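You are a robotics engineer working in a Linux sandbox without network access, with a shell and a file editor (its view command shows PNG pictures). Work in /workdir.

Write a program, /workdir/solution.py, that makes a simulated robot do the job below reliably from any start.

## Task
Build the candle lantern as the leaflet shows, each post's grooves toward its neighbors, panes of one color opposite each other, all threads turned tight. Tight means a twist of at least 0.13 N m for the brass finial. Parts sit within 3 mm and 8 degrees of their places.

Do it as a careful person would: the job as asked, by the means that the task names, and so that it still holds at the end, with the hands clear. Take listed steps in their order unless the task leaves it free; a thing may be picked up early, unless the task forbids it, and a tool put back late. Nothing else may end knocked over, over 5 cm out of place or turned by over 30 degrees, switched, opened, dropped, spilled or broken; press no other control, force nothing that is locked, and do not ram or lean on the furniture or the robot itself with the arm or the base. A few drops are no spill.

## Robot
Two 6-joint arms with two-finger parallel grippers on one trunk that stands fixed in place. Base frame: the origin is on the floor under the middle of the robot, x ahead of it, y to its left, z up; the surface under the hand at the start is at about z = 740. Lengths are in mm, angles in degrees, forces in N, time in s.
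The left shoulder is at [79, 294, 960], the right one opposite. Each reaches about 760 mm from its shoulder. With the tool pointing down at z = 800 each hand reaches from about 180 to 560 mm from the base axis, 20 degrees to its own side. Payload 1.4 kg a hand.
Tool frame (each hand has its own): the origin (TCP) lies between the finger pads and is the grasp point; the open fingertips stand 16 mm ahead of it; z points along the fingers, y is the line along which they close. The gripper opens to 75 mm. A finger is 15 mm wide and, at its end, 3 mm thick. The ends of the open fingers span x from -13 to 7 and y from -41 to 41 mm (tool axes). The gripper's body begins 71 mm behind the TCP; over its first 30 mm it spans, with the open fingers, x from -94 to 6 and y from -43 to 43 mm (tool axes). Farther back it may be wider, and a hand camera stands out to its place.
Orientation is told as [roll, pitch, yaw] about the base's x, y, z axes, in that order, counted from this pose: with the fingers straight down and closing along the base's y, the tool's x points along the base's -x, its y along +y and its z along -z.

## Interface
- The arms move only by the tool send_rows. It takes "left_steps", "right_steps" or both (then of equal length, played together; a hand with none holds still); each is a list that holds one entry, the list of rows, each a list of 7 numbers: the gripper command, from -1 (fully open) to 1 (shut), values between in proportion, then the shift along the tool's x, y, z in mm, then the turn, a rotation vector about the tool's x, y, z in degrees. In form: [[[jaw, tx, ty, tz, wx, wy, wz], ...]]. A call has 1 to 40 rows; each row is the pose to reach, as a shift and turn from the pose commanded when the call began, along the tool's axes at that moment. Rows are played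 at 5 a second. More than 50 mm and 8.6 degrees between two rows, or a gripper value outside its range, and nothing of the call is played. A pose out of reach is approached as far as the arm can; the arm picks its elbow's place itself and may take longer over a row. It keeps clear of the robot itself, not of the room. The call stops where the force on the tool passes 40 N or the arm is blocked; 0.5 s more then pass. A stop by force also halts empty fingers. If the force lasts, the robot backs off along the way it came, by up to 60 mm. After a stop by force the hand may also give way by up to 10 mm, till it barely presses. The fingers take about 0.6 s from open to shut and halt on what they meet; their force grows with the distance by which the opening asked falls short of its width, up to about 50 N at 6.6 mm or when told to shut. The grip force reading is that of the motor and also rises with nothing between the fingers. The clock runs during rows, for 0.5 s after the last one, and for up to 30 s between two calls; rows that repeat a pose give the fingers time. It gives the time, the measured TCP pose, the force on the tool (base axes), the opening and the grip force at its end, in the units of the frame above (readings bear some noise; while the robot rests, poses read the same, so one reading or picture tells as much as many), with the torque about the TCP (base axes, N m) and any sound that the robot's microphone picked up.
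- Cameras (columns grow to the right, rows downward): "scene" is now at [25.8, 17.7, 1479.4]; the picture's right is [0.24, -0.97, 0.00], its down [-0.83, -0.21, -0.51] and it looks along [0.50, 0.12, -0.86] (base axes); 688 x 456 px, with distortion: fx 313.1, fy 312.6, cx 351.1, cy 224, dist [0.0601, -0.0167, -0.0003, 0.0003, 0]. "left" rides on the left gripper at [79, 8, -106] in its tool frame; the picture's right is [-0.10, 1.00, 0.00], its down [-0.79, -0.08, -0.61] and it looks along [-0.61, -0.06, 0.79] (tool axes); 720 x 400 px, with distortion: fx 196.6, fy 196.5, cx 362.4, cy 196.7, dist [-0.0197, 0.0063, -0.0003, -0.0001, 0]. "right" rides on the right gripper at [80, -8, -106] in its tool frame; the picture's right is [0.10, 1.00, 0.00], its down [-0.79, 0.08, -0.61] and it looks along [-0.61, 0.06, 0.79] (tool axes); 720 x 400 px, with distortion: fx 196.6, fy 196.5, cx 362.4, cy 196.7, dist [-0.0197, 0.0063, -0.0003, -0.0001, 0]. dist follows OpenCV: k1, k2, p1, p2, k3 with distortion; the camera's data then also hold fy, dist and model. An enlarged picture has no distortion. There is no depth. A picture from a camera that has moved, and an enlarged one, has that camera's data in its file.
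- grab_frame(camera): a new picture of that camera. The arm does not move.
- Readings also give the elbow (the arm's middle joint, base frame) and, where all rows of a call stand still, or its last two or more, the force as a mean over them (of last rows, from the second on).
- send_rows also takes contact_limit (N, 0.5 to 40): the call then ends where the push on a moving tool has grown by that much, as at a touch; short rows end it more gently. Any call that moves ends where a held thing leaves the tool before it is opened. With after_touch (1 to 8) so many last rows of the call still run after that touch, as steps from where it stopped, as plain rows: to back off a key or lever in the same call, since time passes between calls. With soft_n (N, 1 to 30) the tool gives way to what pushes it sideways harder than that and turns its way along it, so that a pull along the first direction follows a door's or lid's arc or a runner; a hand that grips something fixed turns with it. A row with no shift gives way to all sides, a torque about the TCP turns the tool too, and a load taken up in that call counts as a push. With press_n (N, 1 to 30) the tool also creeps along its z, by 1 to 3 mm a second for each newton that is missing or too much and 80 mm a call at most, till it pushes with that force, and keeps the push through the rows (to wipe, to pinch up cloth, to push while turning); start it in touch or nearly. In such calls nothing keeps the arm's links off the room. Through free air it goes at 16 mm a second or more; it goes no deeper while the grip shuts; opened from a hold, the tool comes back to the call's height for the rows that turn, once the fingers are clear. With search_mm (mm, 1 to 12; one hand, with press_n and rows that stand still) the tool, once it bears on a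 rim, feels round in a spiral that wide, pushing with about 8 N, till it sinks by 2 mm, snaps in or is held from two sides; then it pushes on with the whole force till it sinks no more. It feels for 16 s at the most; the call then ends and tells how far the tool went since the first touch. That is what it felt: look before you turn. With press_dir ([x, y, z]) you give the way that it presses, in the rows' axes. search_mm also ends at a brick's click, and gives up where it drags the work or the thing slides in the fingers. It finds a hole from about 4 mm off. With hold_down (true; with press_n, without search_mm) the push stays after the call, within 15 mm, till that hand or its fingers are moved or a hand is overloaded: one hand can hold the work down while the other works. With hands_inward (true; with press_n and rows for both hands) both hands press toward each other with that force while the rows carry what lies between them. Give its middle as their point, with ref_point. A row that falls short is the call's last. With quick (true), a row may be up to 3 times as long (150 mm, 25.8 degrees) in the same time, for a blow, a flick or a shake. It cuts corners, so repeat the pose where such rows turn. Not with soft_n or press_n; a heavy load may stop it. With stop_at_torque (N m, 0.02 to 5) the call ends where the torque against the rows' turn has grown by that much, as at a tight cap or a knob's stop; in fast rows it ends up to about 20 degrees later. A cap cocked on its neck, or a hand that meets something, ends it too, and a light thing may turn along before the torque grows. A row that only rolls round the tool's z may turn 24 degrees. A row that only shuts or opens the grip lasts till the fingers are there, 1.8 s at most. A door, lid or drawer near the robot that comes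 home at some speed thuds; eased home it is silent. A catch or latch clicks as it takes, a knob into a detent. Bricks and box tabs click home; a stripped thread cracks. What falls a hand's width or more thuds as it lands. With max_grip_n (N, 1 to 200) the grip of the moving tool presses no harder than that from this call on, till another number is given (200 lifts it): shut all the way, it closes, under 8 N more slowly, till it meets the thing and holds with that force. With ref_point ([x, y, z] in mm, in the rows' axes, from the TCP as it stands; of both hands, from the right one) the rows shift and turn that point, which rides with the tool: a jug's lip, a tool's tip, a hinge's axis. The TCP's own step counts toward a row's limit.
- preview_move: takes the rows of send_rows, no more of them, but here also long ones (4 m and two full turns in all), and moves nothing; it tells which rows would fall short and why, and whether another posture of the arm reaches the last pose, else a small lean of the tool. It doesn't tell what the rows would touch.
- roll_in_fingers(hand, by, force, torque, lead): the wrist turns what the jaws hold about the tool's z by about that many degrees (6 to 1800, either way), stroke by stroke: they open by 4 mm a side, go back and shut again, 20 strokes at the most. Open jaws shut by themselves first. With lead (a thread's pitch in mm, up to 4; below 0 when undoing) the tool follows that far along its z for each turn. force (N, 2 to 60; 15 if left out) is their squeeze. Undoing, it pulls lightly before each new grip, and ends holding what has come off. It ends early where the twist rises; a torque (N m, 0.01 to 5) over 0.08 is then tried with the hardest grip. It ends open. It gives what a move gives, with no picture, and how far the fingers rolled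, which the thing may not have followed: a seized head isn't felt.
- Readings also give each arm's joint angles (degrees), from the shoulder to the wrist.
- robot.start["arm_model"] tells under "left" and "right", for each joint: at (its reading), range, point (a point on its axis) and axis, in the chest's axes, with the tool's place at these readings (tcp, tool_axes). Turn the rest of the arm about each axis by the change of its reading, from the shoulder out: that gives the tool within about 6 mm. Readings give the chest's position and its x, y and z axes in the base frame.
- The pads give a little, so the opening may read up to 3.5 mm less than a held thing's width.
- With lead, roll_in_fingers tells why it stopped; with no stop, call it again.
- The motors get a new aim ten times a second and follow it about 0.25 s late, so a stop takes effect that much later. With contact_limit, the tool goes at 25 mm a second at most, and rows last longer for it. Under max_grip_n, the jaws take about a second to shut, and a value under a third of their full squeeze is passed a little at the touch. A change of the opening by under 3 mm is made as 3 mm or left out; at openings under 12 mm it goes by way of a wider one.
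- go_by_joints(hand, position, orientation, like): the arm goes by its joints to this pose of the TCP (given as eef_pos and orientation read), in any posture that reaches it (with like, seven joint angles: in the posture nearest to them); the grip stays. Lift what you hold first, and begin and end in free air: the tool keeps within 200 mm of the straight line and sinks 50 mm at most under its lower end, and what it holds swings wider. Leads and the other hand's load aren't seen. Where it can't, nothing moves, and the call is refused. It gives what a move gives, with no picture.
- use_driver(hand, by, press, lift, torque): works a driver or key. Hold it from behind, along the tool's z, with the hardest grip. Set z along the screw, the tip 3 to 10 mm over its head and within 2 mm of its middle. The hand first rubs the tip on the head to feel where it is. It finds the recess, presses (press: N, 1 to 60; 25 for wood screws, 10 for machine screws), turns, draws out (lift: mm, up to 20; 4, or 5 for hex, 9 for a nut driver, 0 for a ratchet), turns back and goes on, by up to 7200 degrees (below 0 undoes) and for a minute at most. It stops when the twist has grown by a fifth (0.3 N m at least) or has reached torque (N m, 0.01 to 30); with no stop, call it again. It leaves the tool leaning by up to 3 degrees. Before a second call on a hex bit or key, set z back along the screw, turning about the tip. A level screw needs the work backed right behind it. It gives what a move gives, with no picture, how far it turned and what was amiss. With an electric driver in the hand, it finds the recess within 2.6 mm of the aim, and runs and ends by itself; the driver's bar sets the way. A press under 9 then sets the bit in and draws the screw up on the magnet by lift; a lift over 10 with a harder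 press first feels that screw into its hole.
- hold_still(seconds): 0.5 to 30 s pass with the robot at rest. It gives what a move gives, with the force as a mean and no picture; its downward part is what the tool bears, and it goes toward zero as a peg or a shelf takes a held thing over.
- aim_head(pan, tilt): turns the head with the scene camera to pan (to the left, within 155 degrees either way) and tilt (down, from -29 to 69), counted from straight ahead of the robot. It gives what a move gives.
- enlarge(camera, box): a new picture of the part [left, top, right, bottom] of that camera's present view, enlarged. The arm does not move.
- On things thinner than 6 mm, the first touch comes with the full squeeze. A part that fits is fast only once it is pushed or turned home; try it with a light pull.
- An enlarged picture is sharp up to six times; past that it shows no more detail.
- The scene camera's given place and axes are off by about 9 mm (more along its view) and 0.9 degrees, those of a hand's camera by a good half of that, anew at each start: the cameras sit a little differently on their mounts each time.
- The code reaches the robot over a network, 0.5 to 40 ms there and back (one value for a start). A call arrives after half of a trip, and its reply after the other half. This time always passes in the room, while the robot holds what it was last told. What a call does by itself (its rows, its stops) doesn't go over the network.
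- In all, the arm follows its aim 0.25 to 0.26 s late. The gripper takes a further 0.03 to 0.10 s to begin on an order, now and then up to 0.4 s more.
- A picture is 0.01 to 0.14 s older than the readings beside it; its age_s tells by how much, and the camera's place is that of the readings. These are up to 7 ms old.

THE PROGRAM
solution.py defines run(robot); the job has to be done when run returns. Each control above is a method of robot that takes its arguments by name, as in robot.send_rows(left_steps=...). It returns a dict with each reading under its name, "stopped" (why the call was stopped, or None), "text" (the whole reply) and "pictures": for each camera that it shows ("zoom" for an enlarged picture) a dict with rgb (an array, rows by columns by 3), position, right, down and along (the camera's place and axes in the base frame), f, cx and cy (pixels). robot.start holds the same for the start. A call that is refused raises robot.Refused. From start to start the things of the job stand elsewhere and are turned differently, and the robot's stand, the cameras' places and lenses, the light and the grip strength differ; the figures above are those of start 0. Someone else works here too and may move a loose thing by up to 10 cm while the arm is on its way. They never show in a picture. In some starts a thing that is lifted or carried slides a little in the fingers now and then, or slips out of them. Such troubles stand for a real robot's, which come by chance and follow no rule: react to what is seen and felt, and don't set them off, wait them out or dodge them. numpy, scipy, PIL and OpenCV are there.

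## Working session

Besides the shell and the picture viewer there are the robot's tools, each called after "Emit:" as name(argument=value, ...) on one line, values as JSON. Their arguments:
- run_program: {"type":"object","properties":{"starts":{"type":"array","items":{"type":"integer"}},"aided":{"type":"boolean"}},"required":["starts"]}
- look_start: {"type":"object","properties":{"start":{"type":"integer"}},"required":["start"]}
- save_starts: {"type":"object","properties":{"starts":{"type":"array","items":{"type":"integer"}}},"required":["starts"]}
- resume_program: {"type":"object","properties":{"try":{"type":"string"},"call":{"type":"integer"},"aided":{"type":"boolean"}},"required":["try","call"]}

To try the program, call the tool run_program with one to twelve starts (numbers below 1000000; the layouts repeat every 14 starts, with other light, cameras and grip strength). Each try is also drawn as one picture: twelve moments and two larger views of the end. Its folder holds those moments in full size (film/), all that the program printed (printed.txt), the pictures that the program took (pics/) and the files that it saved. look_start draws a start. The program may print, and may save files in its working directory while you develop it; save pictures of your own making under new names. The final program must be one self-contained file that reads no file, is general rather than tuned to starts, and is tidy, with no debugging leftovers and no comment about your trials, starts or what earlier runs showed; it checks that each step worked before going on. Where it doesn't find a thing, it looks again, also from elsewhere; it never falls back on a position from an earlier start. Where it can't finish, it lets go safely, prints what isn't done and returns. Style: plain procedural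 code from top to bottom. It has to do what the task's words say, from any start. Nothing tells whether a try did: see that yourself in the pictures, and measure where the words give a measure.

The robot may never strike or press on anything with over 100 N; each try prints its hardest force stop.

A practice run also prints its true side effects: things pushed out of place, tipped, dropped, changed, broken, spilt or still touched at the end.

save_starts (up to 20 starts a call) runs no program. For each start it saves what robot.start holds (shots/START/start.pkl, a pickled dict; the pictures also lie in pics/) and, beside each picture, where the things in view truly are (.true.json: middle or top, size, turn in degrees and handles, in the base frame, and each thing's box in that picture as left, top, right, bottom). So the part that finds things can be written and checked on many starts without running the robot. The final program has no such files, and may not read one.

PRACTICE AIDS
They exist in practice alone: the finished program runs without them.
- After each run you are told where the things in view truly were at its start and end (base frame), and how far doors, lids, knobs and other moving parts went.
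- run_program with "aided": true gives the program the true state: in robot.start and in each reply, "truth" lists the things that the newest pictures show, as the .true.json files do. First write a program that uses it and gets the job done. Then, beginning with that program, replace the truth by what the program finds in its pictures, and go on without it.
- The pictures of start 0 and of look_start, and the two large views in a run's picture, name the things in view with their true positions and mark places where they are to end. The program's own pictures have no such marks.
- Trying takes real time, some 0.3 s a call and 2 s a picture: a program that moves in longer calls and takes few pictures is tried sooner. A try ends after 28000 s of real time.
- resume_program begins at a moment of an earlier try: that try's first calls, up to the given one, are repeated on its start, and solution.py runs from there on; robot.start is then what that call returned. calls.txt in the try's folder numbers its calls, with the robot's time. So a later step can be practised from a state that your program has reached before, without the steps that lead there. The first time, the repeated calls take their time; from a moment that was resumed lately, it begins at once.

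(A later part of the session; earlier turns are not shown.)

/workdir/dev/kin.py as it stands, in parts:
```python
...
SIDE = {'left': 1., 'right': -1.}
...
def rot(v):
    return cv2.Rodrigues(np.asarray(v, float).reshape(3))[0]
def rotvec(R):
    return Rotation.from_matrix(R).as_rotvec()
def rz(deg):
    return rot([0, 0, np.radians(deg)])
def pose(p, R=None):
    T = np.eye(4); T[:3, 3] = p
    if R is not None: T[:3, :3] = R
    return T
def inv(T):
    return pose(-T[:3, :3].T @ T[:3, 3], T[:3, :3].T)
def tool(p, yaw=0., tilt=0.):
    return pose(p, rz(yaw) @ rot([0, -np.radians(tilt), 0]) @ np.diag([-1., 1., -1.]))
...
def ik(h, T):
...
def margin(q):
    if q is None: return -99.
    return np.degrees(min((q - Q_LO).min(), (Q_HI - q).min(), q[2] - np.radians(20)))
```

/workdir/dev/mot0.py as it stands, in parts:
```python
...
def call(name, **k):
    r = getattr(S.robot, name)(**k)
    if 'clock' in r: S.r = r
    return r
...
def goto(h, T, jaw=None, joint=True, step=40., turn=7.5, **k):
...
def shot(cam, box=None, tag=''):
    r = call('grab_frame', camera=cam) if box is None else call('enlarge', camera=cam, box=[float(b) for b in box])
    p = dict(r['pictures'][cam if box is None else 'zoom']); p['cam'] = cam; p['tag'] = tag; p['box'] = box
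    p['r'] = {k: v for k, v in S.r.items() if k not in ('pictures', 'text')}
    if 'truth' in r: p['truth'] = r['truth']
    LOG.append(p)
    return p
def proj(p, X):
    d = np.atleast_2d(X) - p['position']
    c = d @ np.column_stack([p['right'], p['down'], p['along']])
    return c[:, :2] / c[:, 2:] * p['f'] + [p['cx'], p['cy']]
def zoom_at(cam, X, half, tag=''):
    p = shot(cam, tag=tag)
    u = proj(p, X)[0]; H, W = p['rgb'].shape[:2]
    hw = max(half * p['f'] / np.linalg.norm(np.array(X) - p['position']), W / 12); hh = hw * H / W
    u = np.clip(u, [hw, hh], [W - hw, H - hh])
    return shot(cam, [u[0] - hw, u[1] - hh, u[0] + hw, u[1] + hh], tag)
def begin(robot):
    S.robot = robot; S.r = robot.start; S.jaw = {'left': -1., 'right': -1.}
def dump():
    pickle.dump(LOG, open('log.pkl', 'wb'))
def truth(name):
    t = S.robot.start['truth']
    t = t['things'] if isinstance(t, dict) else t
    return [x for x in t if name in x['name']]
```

Emit:
run_program(starts=[5], aided=true)

```text
start 5: the program ran to its end; ended at 33 s after 44 calls; force stops 0; side effects: none; picture: runs/004_start5/film.png
truly, at the start (base frame, mm): lantern base middle [539.0, 126.0, 820.0], turned -104.0 degrees; grooved post middle [578.0, -19.0, 814.0], turned -120.0 degrees; grooved post middle [553.0, -62.0, 814.0], turned -120.0 degrees; grooved post middle [527.0, -105.0, 814.0], turned -120.0 degrees; grooved post middle [502.0, -148.0, 814.0], turned -120.0 degrees; candle cup middle [452.0, 261.0, 749.0], turned 74.0 degrees; pillar candle middle [291.0, 350.0, 774.0], turned 137.0 degrees; pink pane middle [408.0, 468.0, 808.0], turned -115.0 degrees; teal pane middle [490.0, 431.0, 808.0], turned -115.0 degrees; pink pane middle [454.0,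 448.0, 808.0], turned -115.0 degrees; teal pane middle [536.0, 410.0, 808.0], turned -115.0 degrees; top frame middle [364.0, -27.0, 745.0], turned 3.0 degrees; brass finial middle [400.0, 184.0, 752.0], turned 15.0 degrees; brass finial middle [309.0, 89.0, 752.0], turned 23.0 degrees; brass finial middle [349.0, -143.0, 752.0], turned 25.0 degrees; brass finial middle [475.0, -306.0, 752.0], turned 155.0 degrees
truly, at the end (base frame, mm): lantern base middle [539.0, 126.0, 820.0], turned -104.0 degrees; grooved post middle [578.0, -19.0, 814.0], turned -120.0 degrees; grooved post middle [553.0, -62.0, 814.0], turned -120.0 degrees; grooved post middle [527.0, -105.0, 814.0], turned -120.0 degrees; grooved post middle [502.0, -148.0, 814.0], turned -120.0 degrees; candle cup middle [452.0, 261.0, 749.0], turned 74.0 degrees; pillar candle middle [291.0, 350.0, 774.0], turned 137.0 degrees; teal pane middle [490.0, 431.0, 808.0], turned -115.0 degrees; pink pane middle [454.0, 448.0, 808.0], turned -115.0 degrees; teal pane middle [536.0, 410.0, 808.0], turned -115.0 degrees; top frame middle [364.0, -27.0, 745.0], turned 3.0 degrees; brass finial middle [400.0, 184.0, 752.0], turned 15.0 degrees; brass finial middle [309.0, 89.0, 752.0], turned 23.0 degrees; brass finial middle [349.0, -143.0, 752.0], turned 25.0 degrees; brass finial middle [475.0, -306.0, 752.0], turned 155.0 degrees; post holder middle [540.0, -84.0, 756.0], turned -120.0 degrees
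[{'name': 'lantern base', 'centre': [539.0, 126.0, 820.0], 'size': [140.0, 140.0, 159.0], 'yaw': -104.0, 'tilt': 0, 'foot_top_z': [740.0, 899.0]}, {'name': 'grooved post', 'centre': [578.0, -19.0, 814.0], 'size': [20.0, 20.0, 124.0], 'yaw': -120.0, 'tilt': 0, 'foot_top_z': [752.0, 876.0]}, {'name': 'grooved post', 'centre': [553.0, -62.0, 814.0], 'size': [20.0, 20.0, 124.0], 'yaw': -120.0, 'tilt': 0, 'foot_top_z': [752.0, 876.0]}, {'name': 'grooved post', 'centre': [527.0, -105.0, 814.0], 'size': [20.0, 20.0, 124.0], 'yaw': -120.0, 'tilt': 0, 'foot_top_z': [752.0, 876.0]}, {'name': 'grooved post', 'centre': [502.0, -148.0, 814.0], 'size': [20.0, 20.0, 124.0], 'yaw': -120.0, 'tilt': 0, 'foot_top_z': [752.0, 876.0]}, {'name': 'candle cup', 'centre': [452.0, 261.0, 749.0], 'size': [50.0, 50.0, 18.0], 'yaw': 74.0, 'tilt': 0, 'foot_top_z': [740.0, 758.0]}, {'name': 'pillar candle', 'centre': [291.0, 350.0, 774.0], 'size': [40.0, 40.0, 69.0], 'yaw': 137.0, 'tilt': 0, 'foot_top_z': [740.0, 809.0]}, {'name': 'pink pane', 'centre': [408.0, 468.0, 808.0], 'size': [89.0, 5.0, 119.0], 'yaw': -115.0, 'tilt': 2, 'foot_top_z': [748.0, 867.0]}, {'name': 'teal pane', 'centre': [490.0, 431.0, 808.0], 'size': [89.0, 5.0, 119.0], 'yaw': -115.0, 'tilt': 2, 'foot_top_z': [748.0, 867.0]}, {'name': 'pink pane', 'centre': [454.0, 448.0, 808.0], 'size': [89.0, 5.0, 119.0], 'yaw': -115.0, 'tilt': 2, 'foot_top_z': [748.0, 867.0]}, {'name': 'teal pane', 'centre': [536.0, 410.0, 808.0], 'size': [89.0, 5.0, 119.0], 'yaw': -115.0, 'tilt': 2, 'foot_top_z': [748.0, 867.0]}, {'name': 'top frame', 'centre': [364.0, -27.0, 745.0], 'size': [140.0, 140.0, 10.0], 'yaw': 3.0, 'tilt': 0, 'foot_top_z': [740.0, 750.0]}, {'name': 'brass finial', 'centre': [400.0, 184.0, 752.0], 'size': [22.0, 22.0, 25.0], 'yaw': 15.0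, 'tilt': 0, 'foot_top_z': [740.0, 765.0]}, {'name': 'brass finial', 'centre': [309.0, 89.0, 752.0], 'size': [22.0, 22.0, 25.0], 'yaw': 23.0, 'tilt': 0, 'foot_top_z': [740.0, 765.0]}, {'name': 'brass finial', 'centre': [349.0, -143.0, 752.0], 'size': [22.0, 22.0, 25.0], 'yaw': 25.0, 'tilt': 0, 'foot_top_z': [740.0, 765.0]}, {'name': 'brass finial', 'centre': [475.0, -306.0, 752.0], 'size': [22.0, 22.0, 25.0], 'yaw': 155.0, 'tilt': 0, 'foot_top_z': [740.0, 765.0]}]
```

```bash
cd /workdir/dev; cat > vw.py <<'E'
import cv2, numpy as np, pickle, glob
def load(n):
    return pickle.load(open(glob.glob(f'/workdir/runs/{n:03d}_*/log.pkl')[0],'rb'))
def sheet(ims, name='a', cols=2, w=720, h=400, bgr=False):
    out=[]
    for im in ims:
        if isinstance(im,dict): im=im['rgb']
        if im.ndim==2: im=np.dstack([im]*3)
        s=min(w/im.shape[1],h/im.shape[0])
        if s!=1: im=cv2.resize(im,None,fx=s,fy=s,interpolation=cv2.INTER_AREA)
        c=np.zeros((h,w,3),np.uint8); c[:im.shape[0],:im.shape[1]]=im[:h,:w]; out.append(c if bgr else c[:,:,::-1])
    while len(out)%cols: out.append(np.zeros((h,w,3),np.uint8))
    cv2.imwrite(f'/workdir/v/{name}.png',np.vstack([np.hstack(out[i:i+cols]) for i in range(0,len(out),cols)]))
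E
python3 -c "
from vw import *
L=load(4)
for i,p in enumerate(L): print(i,p['tag'],p['rgb'].shape,round(p['f']))
sheet([L[i] for i in (4,6,8,10,12,16)],'a')
sheet([L[i] for i in (17,18,20,22,24,26)],'b')
"
```

```text
0  (456, 688, 3) 339
1  (452, 688, 3) 1397
2  (452, 688, 3) 1532
3 panes (400, 720, 3) 197
4 panes (399, 720, 3) 895
5 panes (400, 720, 3) 197
6 panes (399, 720, 3) 939
7 candle (400, 720, 3) 197
8 candle (399, 720, 3) 911
9 cup (400, 720, 3) 197
10 cup (399, 720, 3) 1170
11 finial (400, 720, 3) 197
12 finial (399, 720, 3) 1170
13 frame (400, 720, 3) 197
14 frame (399, 720, 3) 558
15 frame (400, 720, 3) 197
16 frame (399, 720, 3) 1148
17 base (400, 720, 3) 197
18 base (399, 720, 3) 801
19 rod (400, 720, 3) 197
20 rod (399, 720, 3) 1142
21 rod (400, 720, 3) 197
22 rod (399, 720, 3) 1142
23 post (400, 720, 3) 197
24 post (399, 720, 3) 1170
25 post (400, 720, 3) 197
26 post (399, 720, 3) 918
```

View /workdir/v/a.png

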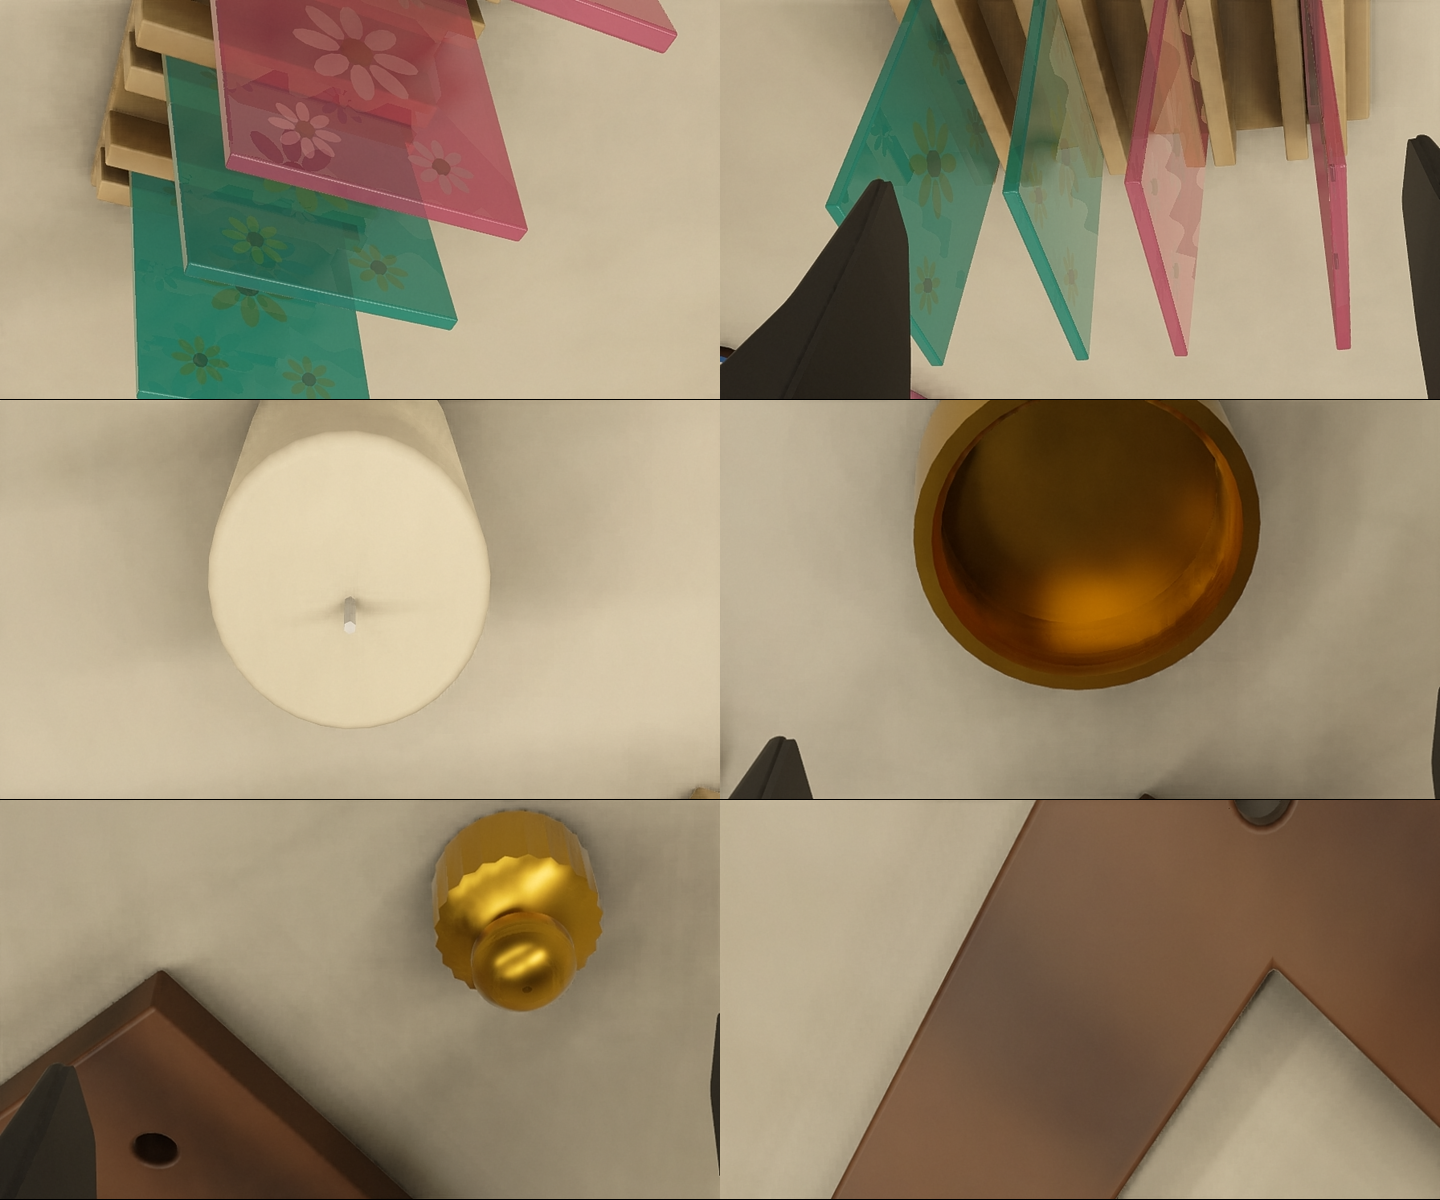

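View /workdir/v/b.png

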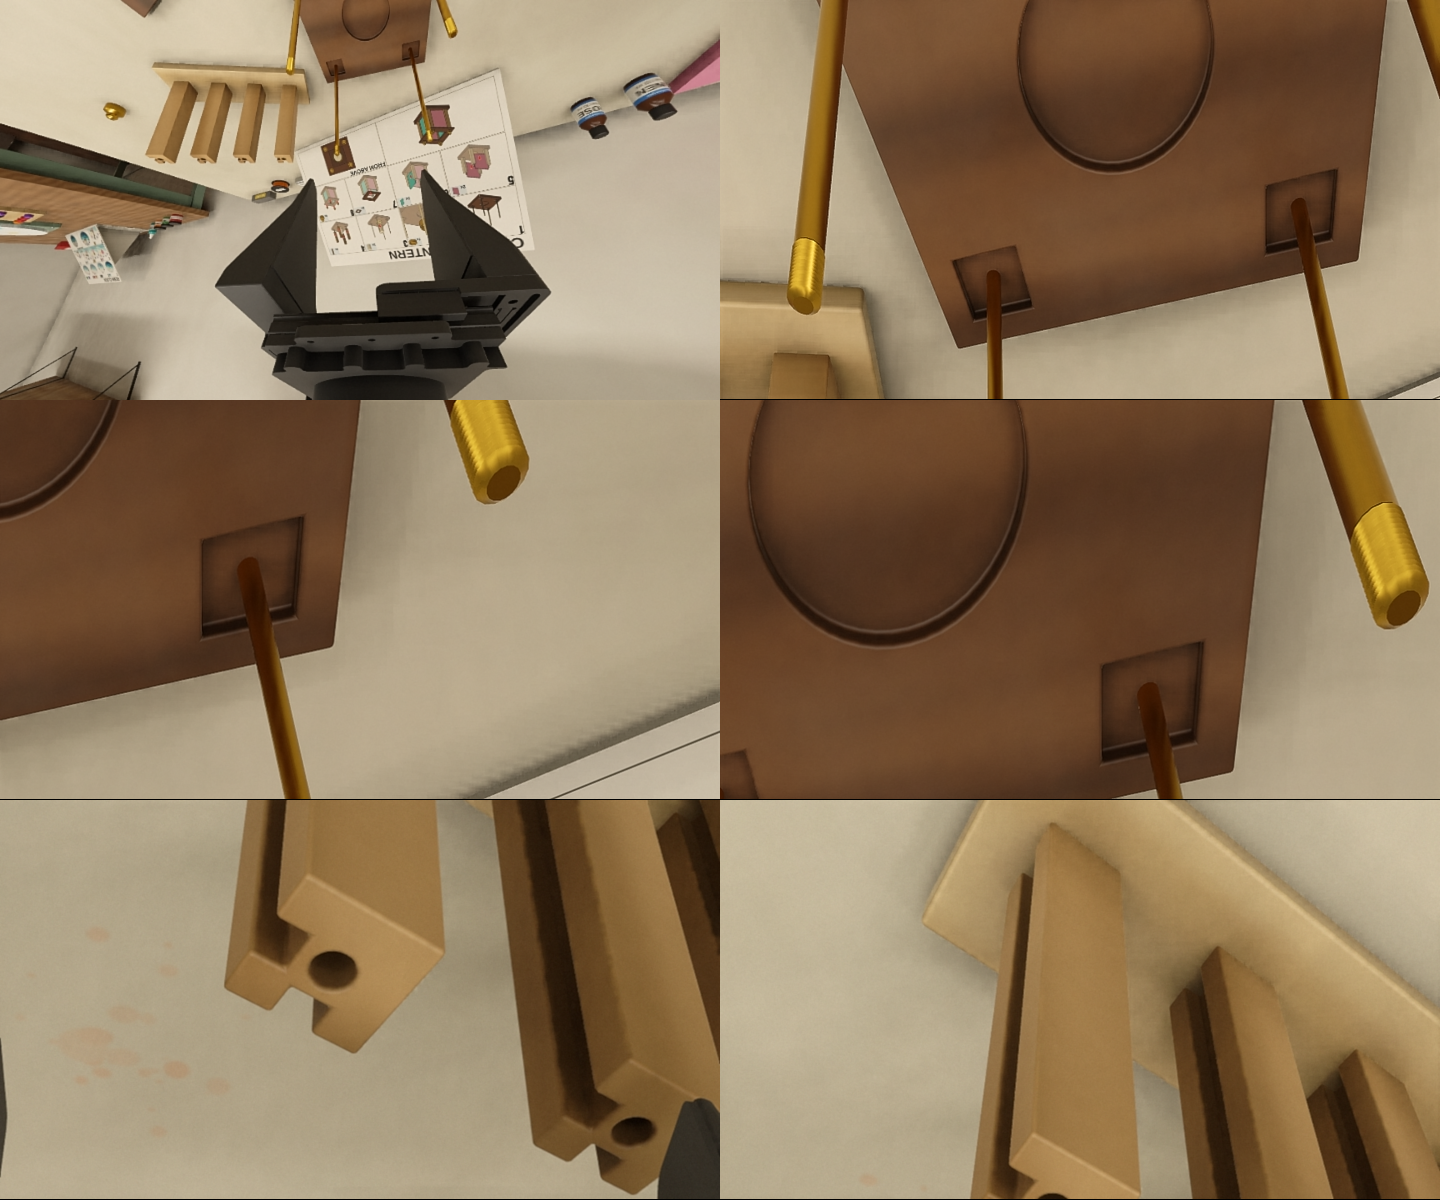

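```bash
cd /workdir/dev; cat > vis0.py <<'E'
from kin import *

def picture(p):
    """Pinhole picture with its pose and the log-colour image that edges are read from."""
    rgb = p['rgb']; f = p['f']; fy = p.get('fy', f)
    K = np.array([[f, 0, p['cx']], [0, f, p['cy']], [0, 0, 1.]])
    if p.get('dist') is not None:
        K0 = K.copy(); K0[1, 1] = fy
        rgb = cv2.undistort(rgb, K0, np.asarray(p['dist'], float), None, K)
    R = np.column_stack([p['right'], p['down'], p['along']])
    U, _, V = np.linalg.svd(R)
    log = cv2.GaussianBlur(np.log(rgb.astype(np.float32) + 25), (0, 0), 0.7)
    return dict(rgb=rgb, log=log, f=f, c=np.array([p['cx'], p['cy']]), T=pose(p['position'], U @ V))
def apply(T, P):
    return np.asarray(P) @ T[:3, :3].T + T[:3, 3]
def pix(pic, C):
    return C[..., :2] / np.maximum(C[..., 2:], 1.) * pic['f'] + pic['c']
def loop(xy, z):
    return [((*a, z), (*b, z)) for a, b in zip(xy, xy[1:] + xy[:1])]
def rect(x, y, a, b):
    return [(x - a, y - b), (x + a, y - b), (x + a, y + b), (x - a, y + b)]
def slab(xy, z0, z1):
    return loop(xy, z0) + loop(xy, z1) + [((*a, z0), (*a, z1)) for a in xy]
CORNERS = [(1, 1), (-1, 1), (-1, -1), (1, -1)]
G = dict(H=16., pocket=11., rodr=2.9, recess=25.7, top=159., R=50., win=38., hole=3.75, gw=3., gd=5., bore=3.5, hl=100., hw=28., hh=12.)
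def models(G):
    M = {}
    R = G['R']; H = G['H']
    M['base'] = dict(lines=slab(rect(0, 0, 70, 70), 0, H) + sum([loop(rect(R * a, R * b, G['pocket'], G['pocket']), H) for a, b in CORNERS], []),
                     rings=[(0, 0, H, G['recess'])] + [(R * a, R * b, G['top'], 1.7) for a, b in CORNERS], tubes=[(R * a, R * b, H, G['top'] - 2, G['rodr']) for a, b in CORNERS],
                     boxes=[((-70, -70, 0), (70, 70, H))])
    w = G['win']
    M['frame'] = dict(lines=slab(rect(0, 0, 70, 70), 0, 10) + slab(rect(0, 0, w, w), 0, 10), rings=[(R * a, R * b, 10, G['hole']) for a, b in CORNERS], tubes=[],
                      boxes=[((-70, -70, 0), (70, -w, 10)), ((-70, w, 0), (70, 70, 10)), ((-70, -70, 0), (-w, 70, 10)), ((w, -70, 0), (70, 70, 10))])
    g, d = G['gw'], 10 - G['gd']
    o = [(-10, -10), (10, -10), (10, -g), (d, -g), (d, g), (10, g), (10, 10), (g, 10), (g, d), (-g, d), (-g, 10), (-10, 10)]
    M['post'] = dict(lines=loop(o, 124) + loop(o, 0) + [((*a, 0), (*a, 124)) for a in o if 10 in np.abs(a)], rings=[(0, 0, 124, G['bore'])], tubes=[],
                     boxes=[((-10, -10, 0), (d, d, 124)), ((-10, -10, 0), (10, -g, 124)), ((-10, -10, 0), (-g, 10, 124)), ((g, g, 0), (10, 10, 124))])
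    M['holder'] = dict(lines=slab(rect(0, 0, G['hl'], G['hw']), 0, G['hh']), rings=[], tubes=[], boxes=[((-100, -28, 0), (100, 28, 12))])
    return M
def outline(m, eye, step):
    """Points and tangents along the edges and silhouettes of a model, seen from eye (model frame)."""
    P, D = [], []
    lines = list(m['lines'])
    for x, y, z0, z1, r in m['tubes']:
        a = np.arctan2(eye[1] - y, eye[0] - x); b = np.arccos(min(r / np.hypot(eye[0] - x, eye[1] - y), 1))
        for t in (a - b, a + b):
            lines.append(((x + r * np.cos(t), y + r * np.sin(t), z0), (x + r * np.cos(t), y + r * np.sin(t), z1)))
    for a, b in lines:
        a, b = np.array(a, float), np.array(b, float); L = np.linalg.norm(b - a); n = max(int(L / step), 1) if np.isscalar(step) else None
        P.append(a + (b - a) * (np.arange(n)[:, None] + .5) / n); D.append(np.tile((b - a) / L, (n, 1)))
    for x, y, z, r in m['rings']:
        t = np.linspace(0, 2 * np.pi, max(int(6.3 * r / step), 10), endpoint=False)
        P.append(np.column_stack([x + r * np.cos(t), y + r * np.sin(t), z + 0 * t])); D.append(np.column_stack([-np.sin(t), np.cos(t), 0 * t]))
    return np.vstack(P), np.vstack(D)
def hidden(m, eye, P, eps=.3):
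    d = P - eye; d[np.abs(d) < 1e-9] = 1e-9
    hit = np.zeros(len(P), bool)
    for lo, hi in m['boxes']:
        a, b = (np.add(lo, eps) - eye) / d, (np.subtract(hi, eps) - eye) / d
        t0, t1 = np.minimum(a, b).max(1), np.maximum(a, b).min(1)
        hit |= (t0 < t1) & (t0 < 1) & (t1 > 0)
    for x, y, z0, z1, r in m['tubes']:
        e = eye[:2] - (x, y); A = (d[:, :2] ** 2).sum(1); B = d[:, :2] @ e; disc = B * B - A * (e @ e - (r - eps) ** 2)
        s = np.sqrt(np.maximum(disc, 0)); a, b = (z0 + eps - eye[2]) / d[:, 2], (z1 - eps - eye[2]) / d[:, 2]
        t0, t1 = np.maximum((-B - s) / A, np.minimum(a, b)), np.minimum((-B + s) / A, np.maximum(a, b))
        hit |= (disc > 0) & (t0 < t1) & (t0 < 1) & (t1 > 0)
    return hit
def visible(pic, cam, things, k, step):
    m, T = things[k]
    P, D = outline(m, apply(inv(T), cam[:3, 3]), step)
    A = inv(cam) @ T; C = apply(A, P); u = pix(pic, C); H, W = pic['rgb'].shape[:2]
    ok = (C[:, 2] > 20) & (u[:, 0] > 3) & (u[:, 0] < W - 4) & (u[:, 1] > 3) & (u[:, 1] < H - 4)
    for m2, T2 in things:
        ok &= ~hidden(m2, apply(inv(T2), cam[:3, 3]), apply(inv(T2) @ T, P))
    t = pix(pic, apply(A, P + .1 * D)) - u; t /= np.linalg.norm(t, axis=1, keepdims=True) + 1e-12
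    return P, u, t[:, ::-1] * [-1, 1], ok
def profiles(pic, u, n, reach):
    """Edge strength along the normals, -reach..reach pixels."""
    d = np.arange(-reach - 1, reach + 2, dtype=np.float32); t = n[:, ::-1] * [1, -1]; acc = 0
    for s in (-2, -1, 0, 1, 2):
        g = ((u + s * t)[:, None] + d[None, :, None] * n[:, None]).astype(np.float32)
        acc = acc + cv2.remap(pic['log'], g[..., 0], g[..., 1], cv2.INTER_LINEAR, borderMode=cv2.BORDER_REPLICATE)
    return np.linalg.norm(acc[:, 2:] - acc[:, :-2], axis=2) / 10
def match(pic, u, n, sigma, floor=.012):
    reach = int(np.ceil(2.5 * sigma)) + 1
    s = profiles(pic, u, n, reach); d = np.arange(-reach + 1, reach)
    mid = s[:, 1:-1]; peak = (mid >= s[:, :-2]) & (mid > s[:, 2:]) & (mid > floor)
    score = peak * np.sqrt(np.minimum(mid, .15)) * np.exp(-.5 * (d / sigma) ** 2)
    j = score.argmax(1); i = np.arange(len(u))
    a, b, c = s[i, j], s[i, j + 1], s[i, j + 2]
    return d[j] + .5 * (a - c) / np.minimum(a - 2 * b + c, -1e-6), (score[i, j] > 0) * np.minimum(b / .06, 1)
def draw(pic, cam, things, step=1., scale=1):
    im = cv2.resize(pic['rgb'], None, fx=scale, fy=scale, interpolation=cv2.INTER_CUBIC)
    for k in range(len(things)):
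        P, u, n, ok = visible(pic, cam, things, k, step)
        for x, y in np.round((u[ok] + .5) * scale - .5).astype(int): im[y, x] = (0, 255, 255) 
    return im
def nudge(T, x, about):
    R = rot(x[3:6])
    return pose(R @ (T[:3, 3] - about) + about + x[:3], R @ T[:3, :3])
def coarse(pic, cam, things, reach, step, rolls=(0,)):
    gx = cv2.Sobel(pic['log'], -1, 1, 0) / 8; gy = cv2.Sobel(pic['log'], -1, 0, 1) / 8
    maps = []
    for k in range(8):
        a = k * np.pi / 8; al = np.linalg.norm(gx * np.cos(a) + gy * np.sin(a), axis=2); ac = np.linalg.norm(-gx * np.sin(a) + gy * np.cos(a), axis=2)
        m = np.clip(al - 1.5 * ac, 0, .08); m = cv2.GaussianBlur(cv2.dilate(m, np.ones((3, 3))), (0, 0), 1.)
        maps.append(np.pad(m, reach + 1))
    best = (-1,)
    for roll in rolls:
        c2 = cam @ pose([0, 0, 0], rz(roll)); acc = 0; U = []
        for k in range(len(things)):
            P, u, n, ok = visible(pic, c2, things, k, step)
            b = np.round(np.arctan2(n[:, 1], n[:, 0]) / np.pi * 8).astype(int) % 8
            for (x, y), j in zip(np.round(u[ok]).astype(int), b[ok]):
                acc = acc + maps[j][y + 1:y + 2 * reach + 2, x + 1:x + 2 * reach + 2]
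            U.append(u[ok])
        U = np.vstack(U)
        if len(U) < 10: continue
        y, x = np.unravel_index(acc.argmax(), acc.shape)
        if acc.max() / len(U) > best[0]: best = (acc.max() / len(U), c2, U.mean(0), np.array([x - reach, y - reach]))
    _, c2, u, s = best
    a = np.append((u - pic['c']) / pic['f'], 1); b = np.append((u + s - pic['c']) / pic['f'], 1)
    w = np.cross(b, a); w = w / (np.linalg.norm(w) + 1e-12) * np.arctan2(np.linalg.norm(w), a @ b)
    return c2 @ pose([0, 0, 0], rot(w))
def fit(pics, state, x0, prior, sigmas, step=2., verbose=False):
    """state(x) -> (camera poses, [(model, pose)]). Gauss-Newton on edge distances."""
    x = np.array(x0, float); prior = np.asarray(prior, float); x0 = x.copy()
    for sg in sigmas:
        cams, things = state(x); obs = []
        for i, pic in enumerate(pics):
            for k in range(len(things)):
                P, u, n, ok = visible(pic, cams[i], things, k, step)
                if ok.sum() < 3: continue
                d, w = match(pic, u[ok], n[ok], sg)
                obs.append((i, k, ok, P[ok], u[ok] + d[:, None] * n[ok], n[ok], w))
        eyes = [[apply(inv(T), c[:3, 3]) for m, T in things] for c in cams]
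        shape = [id(m) for m, T in things]
        def res(x):
            cams, th = state(x); out = []
            for i, k, ok, P, v, n, w in obs:
                if id(th[k][0]) != shape[k]:
                    P = outline_like(th[k][0], things[k][0], eyes[i][k], step)[ok]
                out.append(((pix(pics[i], apply(inv(cams[i]) @ th[k][1], P)) - v) * n).sum(1))
            return np.concatenate(out)
        w0 = np.concatenate([o[-1] for o in obs]); r = res(x)
        J = np.column_stack([(res(x + e * prior * 1e-3) - r) * 1e3 for e in np.eye(len(x))])
        z = np.zeros(len(x))
        for it in range(4):
            e = r + J @ z; w = w0 / (1 + (e / (.5 * sg)) ** 2) / max(.5 * sg, 1.) ** 2 / 4
            Hs = J.T @ (w[:, None] * J) + np.eye(len(x))
            z = -np.linalg.solve(Hs, J.T @ (w * r) + (x - x0) / prior)
        x = x + z * prior; e = r + J @ z
        if verbose: print(sg, len(e), 'inl', np.mean((np.abs(e) < 1) & (w0 > 0)).round(2), 'med', np.median(np.abs(e)).round(2))
    return x, np.mean((np.abs(e) < 1) & (w0 > 0)), np.sqrt(np.diag(np.linalg.inv(Hs))) * prior
def outline_like(m, m0, eye, step):
    P = []
    def ls(m):
        lines = list(m['lines'])
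        for x, y, z0, z1, r in m['tubes']:
            a = np.arctan2(eye[1] - y, eye[0] - x); b = np.arccos(min(r / np.hypot(eye[0] - x, eye[1] - y), 1))
            for t in (a - b, a + b):
                lines.append(((x + r * np.cos(t), y + r * np.sin(t), z0), (x + r * np.cos(t), y + r * np.sin(t), z1)))
        return np.array(lines, float).reshape(-1, 2, 3)
    for (a, b), (a0, b0) in zip(ls(m), ls(m0)):
        n = max(int(np.linalg.norm(b0 - a0) / step), 1)
        P.append(a + (b - a) * (np.arange(n)[:, None] + .5) / n)
    for (x, y, z, r), r0 in zip(m['rings'], m0['rings']):
        t = np.linspace(0, 2 * np.pi, max(int(6.3 * r0[3] / step), 10), endpoint=False)
        P.append(np.column_stack([x + r * np.cos(t), y + r * np.sin(t), z + 0 * t]))
    return np.vstack(P)
E
cat > t1.py <<'E'
from vis0 import *; from vw import *
np.set_printoptions(precision=2,suppress=True,linewidth=160)
import json
def jl(n,name):
    d=json.load(open(f'/workdir/runs/{n}/pics/{name}.json')); d['rgb']=cv2.imread(f'/workdir/runs/{n}/pics/{name}.png')[:,:,::-1].copy(); return d
pics=[picture(jl('002_start5','00%d_zoom'%i)) for i in (6,7,8)]
M=models(G)
def scene(M,x):
    H=pose([540+x[3],-83.6+x[4],740],rz(-120+x[5]))
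    return [(M['base'],pose([539,126,740],rz(-104+x[6]))),(M['frame'],pose([364+x[0],-27+x[1],740],rz(3+x[2]))),(M['holder'],H)]+[(M['post'],H@pose([a,0,12])) for a in (-75,-25,25,75)]
th=scene(M,np.zeros(7))
cam=coarse(pics[2],pics[2]['T'],th[1:2],60,3.,(-1,0,1))
st=lambda x:([nudge(cam,x[:6],cam[:3,3])]*3,scene(M,x[6:]))
x,q,sd=fit(pics,st,np.zeros(13),[10]*3+[.02]*3+[.4,.4,.4]*2+[.4],[16,12,8,6,4,3,2,2],verbose=True)
print(x,sd)
keys=list(G)
def st2(y):
    g={k:G[k]+v for k,v in zip(keys,y[13:])}
    return [nudge(cam,y[:6],cam[:3,3])]*3,scene(models(g),y[6:13])
y,q,sd=fit(pics,st2,np.append(x,np.zeros(len(keys))),[10]*3+[.02]*3+[.4,.4,.4]*2+[.4]+[2]*len(keys),[4,3,2,2,1.5],verbose=True)
print({k:(round(G[k]+v,2),round(s,2)) for k,v,s in zip(keys,y[13:],sd[13:])}); print(y[:13])
c,t=st2(y); print(c[0][:3,3]-pics[0]['T'][:3,3],np.degrees(rotvec(c[0][:3,:3]@pics[0]['T'][:3,:3].T)))
sheet([draw(p,c[0],t,2) for p in pics],'a',w=688,h=452)
E
python3 t1.py
```

```text
16 4938 inl 0.62 med 0.78
12 4929 inl 0.65 med 0.69
8 4925 inl 0.69 med 0.67
6 4925 inl 0.71 med 0.65
4 4923 inl 0.74 med 0.61
3 4921 inl 0.76 med 0.56
2 4920 inl 0.77 med 0.51
2 4920 inl 0.76 med 0.53
[10.24 -5.35 -0.12  0.    0.01  0.   -0.44 -0.87 -0.04 -0.5  -0.24  0.08  0.21] [0.6  0.78 0.45 0.   0.   0.   0.2  0.23 0.09 0.26 0.08 0.08 0.09]
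4 4920 inl 0.93 med 0.29
3 4764 inl 0.94 med 0.25
2 4557 inl 0.94 med 0.24
2 4897 inl 0.93 med 0.25
1.5 4790 inl 0.93 med 0.23
{'H': (np.float64(18.71), np.float64(0.23)), 'pocket': (np.float64(10.83), np.float64(0.09)), 'rodr': (np.float64(2.15), np.float64(0.05)), 'recess': (np.float64(26.14), np.float64(0.16)), 'top': (np.float64(158.91), np.float64(0.41)), 'R': (np.float64(50.1), np.float64(0.04)), 'win': (np.float64(38.09), np.float64(0.06)), 'hole': (np.float64(3.52), np.float64(0.14)), 'gw': (np.float64(3.1), np.float64(0.09)), 'gd': (np.float64(4.98), np.float64(0.2)), 'bore': (np.float64(2.89), np.float64(0.15)), 'hl': (np.float64(99.76), np.float64(0.16)), 'hw': (np.float64(27.62), np.float64(0.15)), 'hh': (np.float64(10.61), np.float64(0.22))}
[ 9.71 -3.61 -0.42  0.01  0.01 -0.    0.12 -0.1  -0.31 -0.01 -0.28 -0.21 -0.15]
[ 9.71 -3.61 -0.42] [ 0.2  -0.44 -0.12]
```

View /workdir/v/a.png

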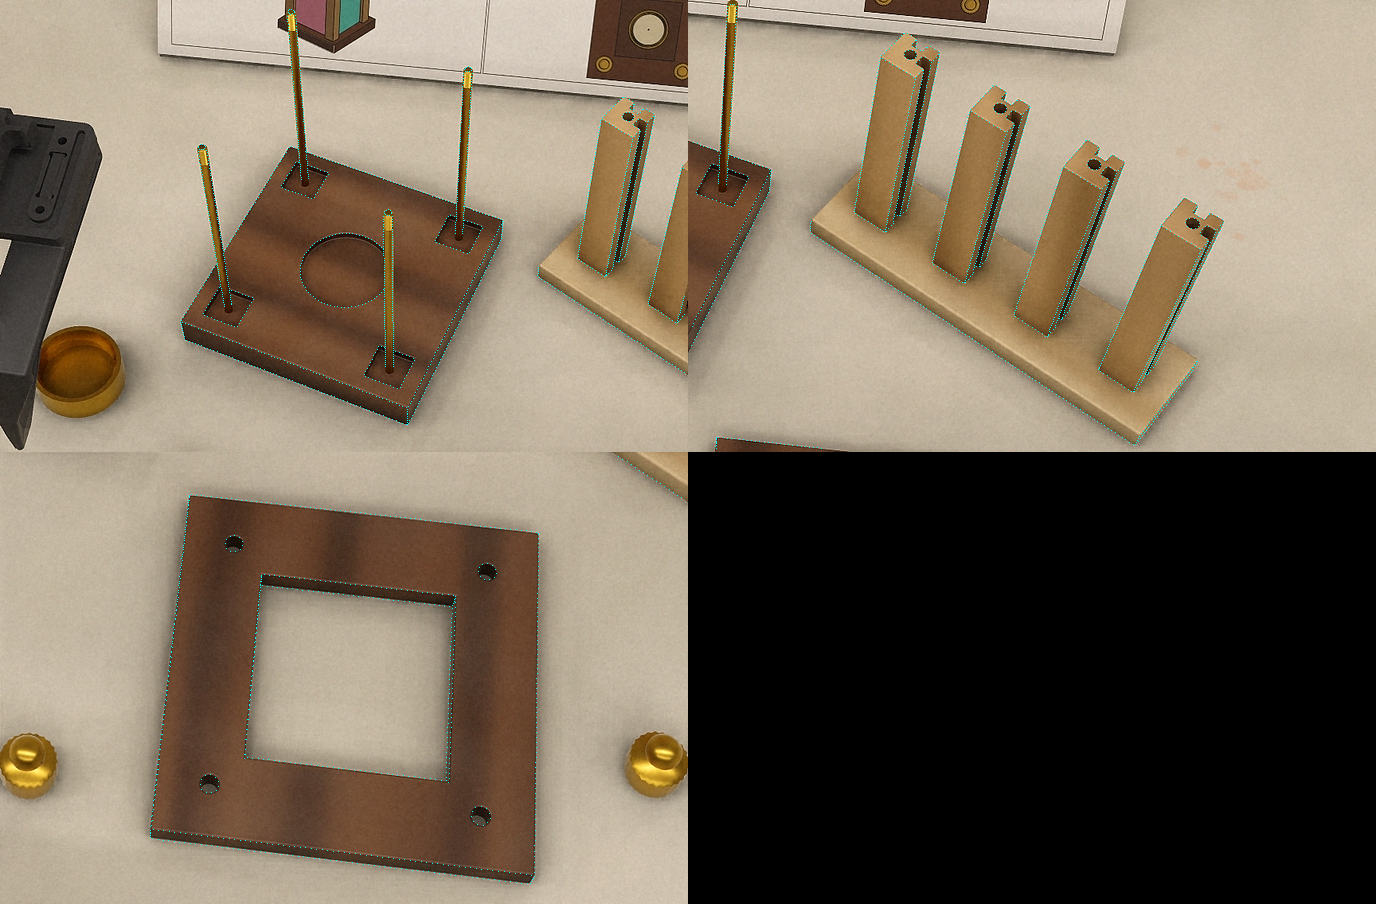

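```bash
cd /workdir/dev; cat > e2.py <<'E'
def run(robot):
    begin(robot)
    rng = np.random.default_rng(1)
    park = {'left': tool([200, 560, 1050], 40, 30), 'right': tool([200, -560, 1050], -40, 30)}
    for h in SIDE: goto(h, park[h])
    shot('scene')
    for n in ('base', 'frame'):
        zoom_at('scene', truth(n)[0]['centre'], 150, n)
    zoom_at('scene', np.mean([t['centre'] for t in truth('grooved')], 0), 150, 'posts')
    for h in SIDE:
        n = 0
        while n < 26:
            p = np.array([rng.uniform(300, 580), rng.uniform(-160, 230), rng.uniform(945, 1030)])
            az = np.degrees(np.arctan2(p[1] - 300 * SIDE[h], p[0] - 60))
            T = tool(p, az + rng.uniform(-90, 90), rng.uniform(0, 32))
            if margin(ik(h, T)) < 4: continue
            goto(h, T); shot(h, tag='far'); n += 1
            if n % 5 == 0:
                for d in ([0, 3, 0], [0, -3, 0], [0, -3, 0], [0, 0, -3], [0, 0, 3], [3, 0, 0]):
                    call('send_rows', **{h + '_steps': [[[-1, *d, 0, 0, 0]]]}); shot(h, tag='small')
        goto(h, park[h])
    dump()
E
cat kin.py mot0.py e2.py > ../solution.py
```

```text
(no output)
```

Emit:
run_program(starts=[5,3], aided=true)

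```text
start 5: the program ran to its end; ended at 200 s after 235 calls; force stops 0; side effects: none; picture: runs/005_start5/film.png
truly, at the start (base frame, mm): lantern base middle [539.0, 126.0, 820.0], turned -104.0 degrees; grooved post middle [578.0, -19.0, 814.0], turned -120.0 degrees; grooved post middle [553.0, -62.0, 814.0], turned -120.0 degrees; grooved post middle [527.0, -105.0, 814.0], turned -120.0 degrees; grooved post middle [502.0, -148.0, 814.0], turned -120.0 degrees; candle cup middle [452.0, 261.0, 749.0], turned 74.0 degrees; pillar candle middle [291.0, 350.0, 774.0], turned 137.0 degrees; pink pane middle [408.0, 468.0, 808.0], turned -115.0 degrees; teal pane middle [490.0, 431.0, 808.0], turned -115.0 degrees; pink pane middle [454.0, 448.0, 808.0], turned -115.0 degrees; teal pane middle [536.0, 410.0, 808.0], turned -115.0 degrees; top frame middle [364.0, -27.0, 745.0], turned 3.0 degrees; brass finial middle [400.0, 184.0, 752.0], turned 15.0 degrees; brass finial middle [309.0, 89.0, 752.0], turned 23.0 degrees; brass finial middle [349.0, -143.0, 752.0], turned 25.0 degrees; brass finial middle [475.0, -306.0, 752.0], turned 155.0 degrees
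truly, at the end (base frame, mm): lantern base middle [539.0, 126.0, 820.0], turned -104.0 degrees; grooved post middle [578.0, -19.0, 814.0], turned -120.0 degrees; grooved post middle [553.0, -62.0, 814.0], turned -120.0 degrees; grooved post middle [527.0, -105.0, 814.0], turned -120.0 degrees; grooved post middle [502.0, -148.0, 814.0], turned -120.0 degrees; candle cup middle [452.0, 261.0, 749.0], turned 74.0 degrees; pillar candle middle [291.0, 350.0, 774.0], turned 137.0 degrees; pink pane middle [408.0, 468.0, 808.0], turned -115.0 degrees; teal pane middle [490.0, 431.0, 808.0], turned -115.0 degrees; pink pane middle [454.0, 448.0, 808.0], turned -115.0 degrees; teal pane middle [536.0, 410.0, 808.0], turned -115.0 degrees; top frame middle [364.0, -27.0, 745.0], turned 3.0 degrees; brass finial middle [400.0, 184.0, 752.0], turned 15.0 degrees; brass finial middle [309.0, 89.0, 752.0], turned 23.0 degrees; brass finial middle [349.0, -143.0, 752.0], turned 25.0 degrees; brass finial middle [475.0, -306.0, 752.0], turned 155.0 degrees

start 3: the program ran to its end; ended at 197 s after 235 calls; force stops 0; side effects: none; picture: runs/005_start3/film.png
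truly, at the start (base frame, mm): lantern base middle [509.0, 213.0, 820.0], turned -77.0 degrees; grooved post middle [548.0, 8.0, 814.0], turned -88.0 degrees; grooved post middle [550.0, -42.0, 814.0], turned -88.0 degrees; grooved post middle [552.0, -92.0, 814.0], turned -88.0 degrees; grooved post middle [554.0, -142.0, 814.0], turned -88.0 degrees; candle cup middle [292.0, 303.0, 749.0], turned -80.0 degrees; pillar candle middle [336.0, 212.0, 774.0], turned 8.0 degrees; pink pane middle [466.0, 407.0, 808.0], turned -79.0 degrees; teal pane middle [554.0, 424.0, 808.0], turned -79.0 degrees; pink pane middle [515.0, 416.0, 808.0], turned -79.0 degrees; teal pane middle [603.0, 434.0, 808.0], turned -79.0 degrees; top frame middle [415.0, -46.0, 745.0], turned -90.0 degrees; brass finial middle [297.0, -108.0, 752.0], turned 146.0 degrees; brass finial middle [622.0, -32.0, 752.0], turned 122.0 degrees; brass finial middle [280.0, 67.0, 752.0], turned -166.0 degrees; brass finial middle [459.0, -191.0, 752.0], turned -170.0 degrees
truly, at the end (base frame, mm): lantern base middle [509.0, 213.0, 820.0], turned -77.0 degrees; grooved post middle [548.0, 8.0, 814.0], turned -88.0 degrees; grooved post middle [550.0, -42.0, 814.0], turned -88.0 degrees; grooved post middle [552.0, -92.0, 814.0], turned -88.0 degrees; grooved post middle [554.0, -142.0, 814.0], turned -88.0 degrees; candle cup middle [292.0, 303.0, 749.0], turned -80.0 degrees; pillar candle middle [336.0, 212.0, 774.0], turned 8.0 degrees; pink pane middle [466.0, 407.0, 808.0], turned -79.0 degrees; teal pane middle [554.0, 424.0, 808.0], turned -79.0 degrees; pink pane middle [515.0, 416.0, 808.0], turned -79.0 degrees; teal pane middle [603.0, 434.0, 808.0], turned -79.0 degrees; top frame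 middle [415.0, -46.0, 745.0], turned -90.0 degrees; brass finial middle [297.0, -108.0, 752.0], turned 146.0 degrees; brass finial middle [622.0, -32.0, 752.0], turned 122.0 degrees; brass finial middle [280.0, 67.0, 752.0], turned -166.0 degrees; brass finial middle [459.0, -191.0, 752.0], turned -170.0 degrees
```

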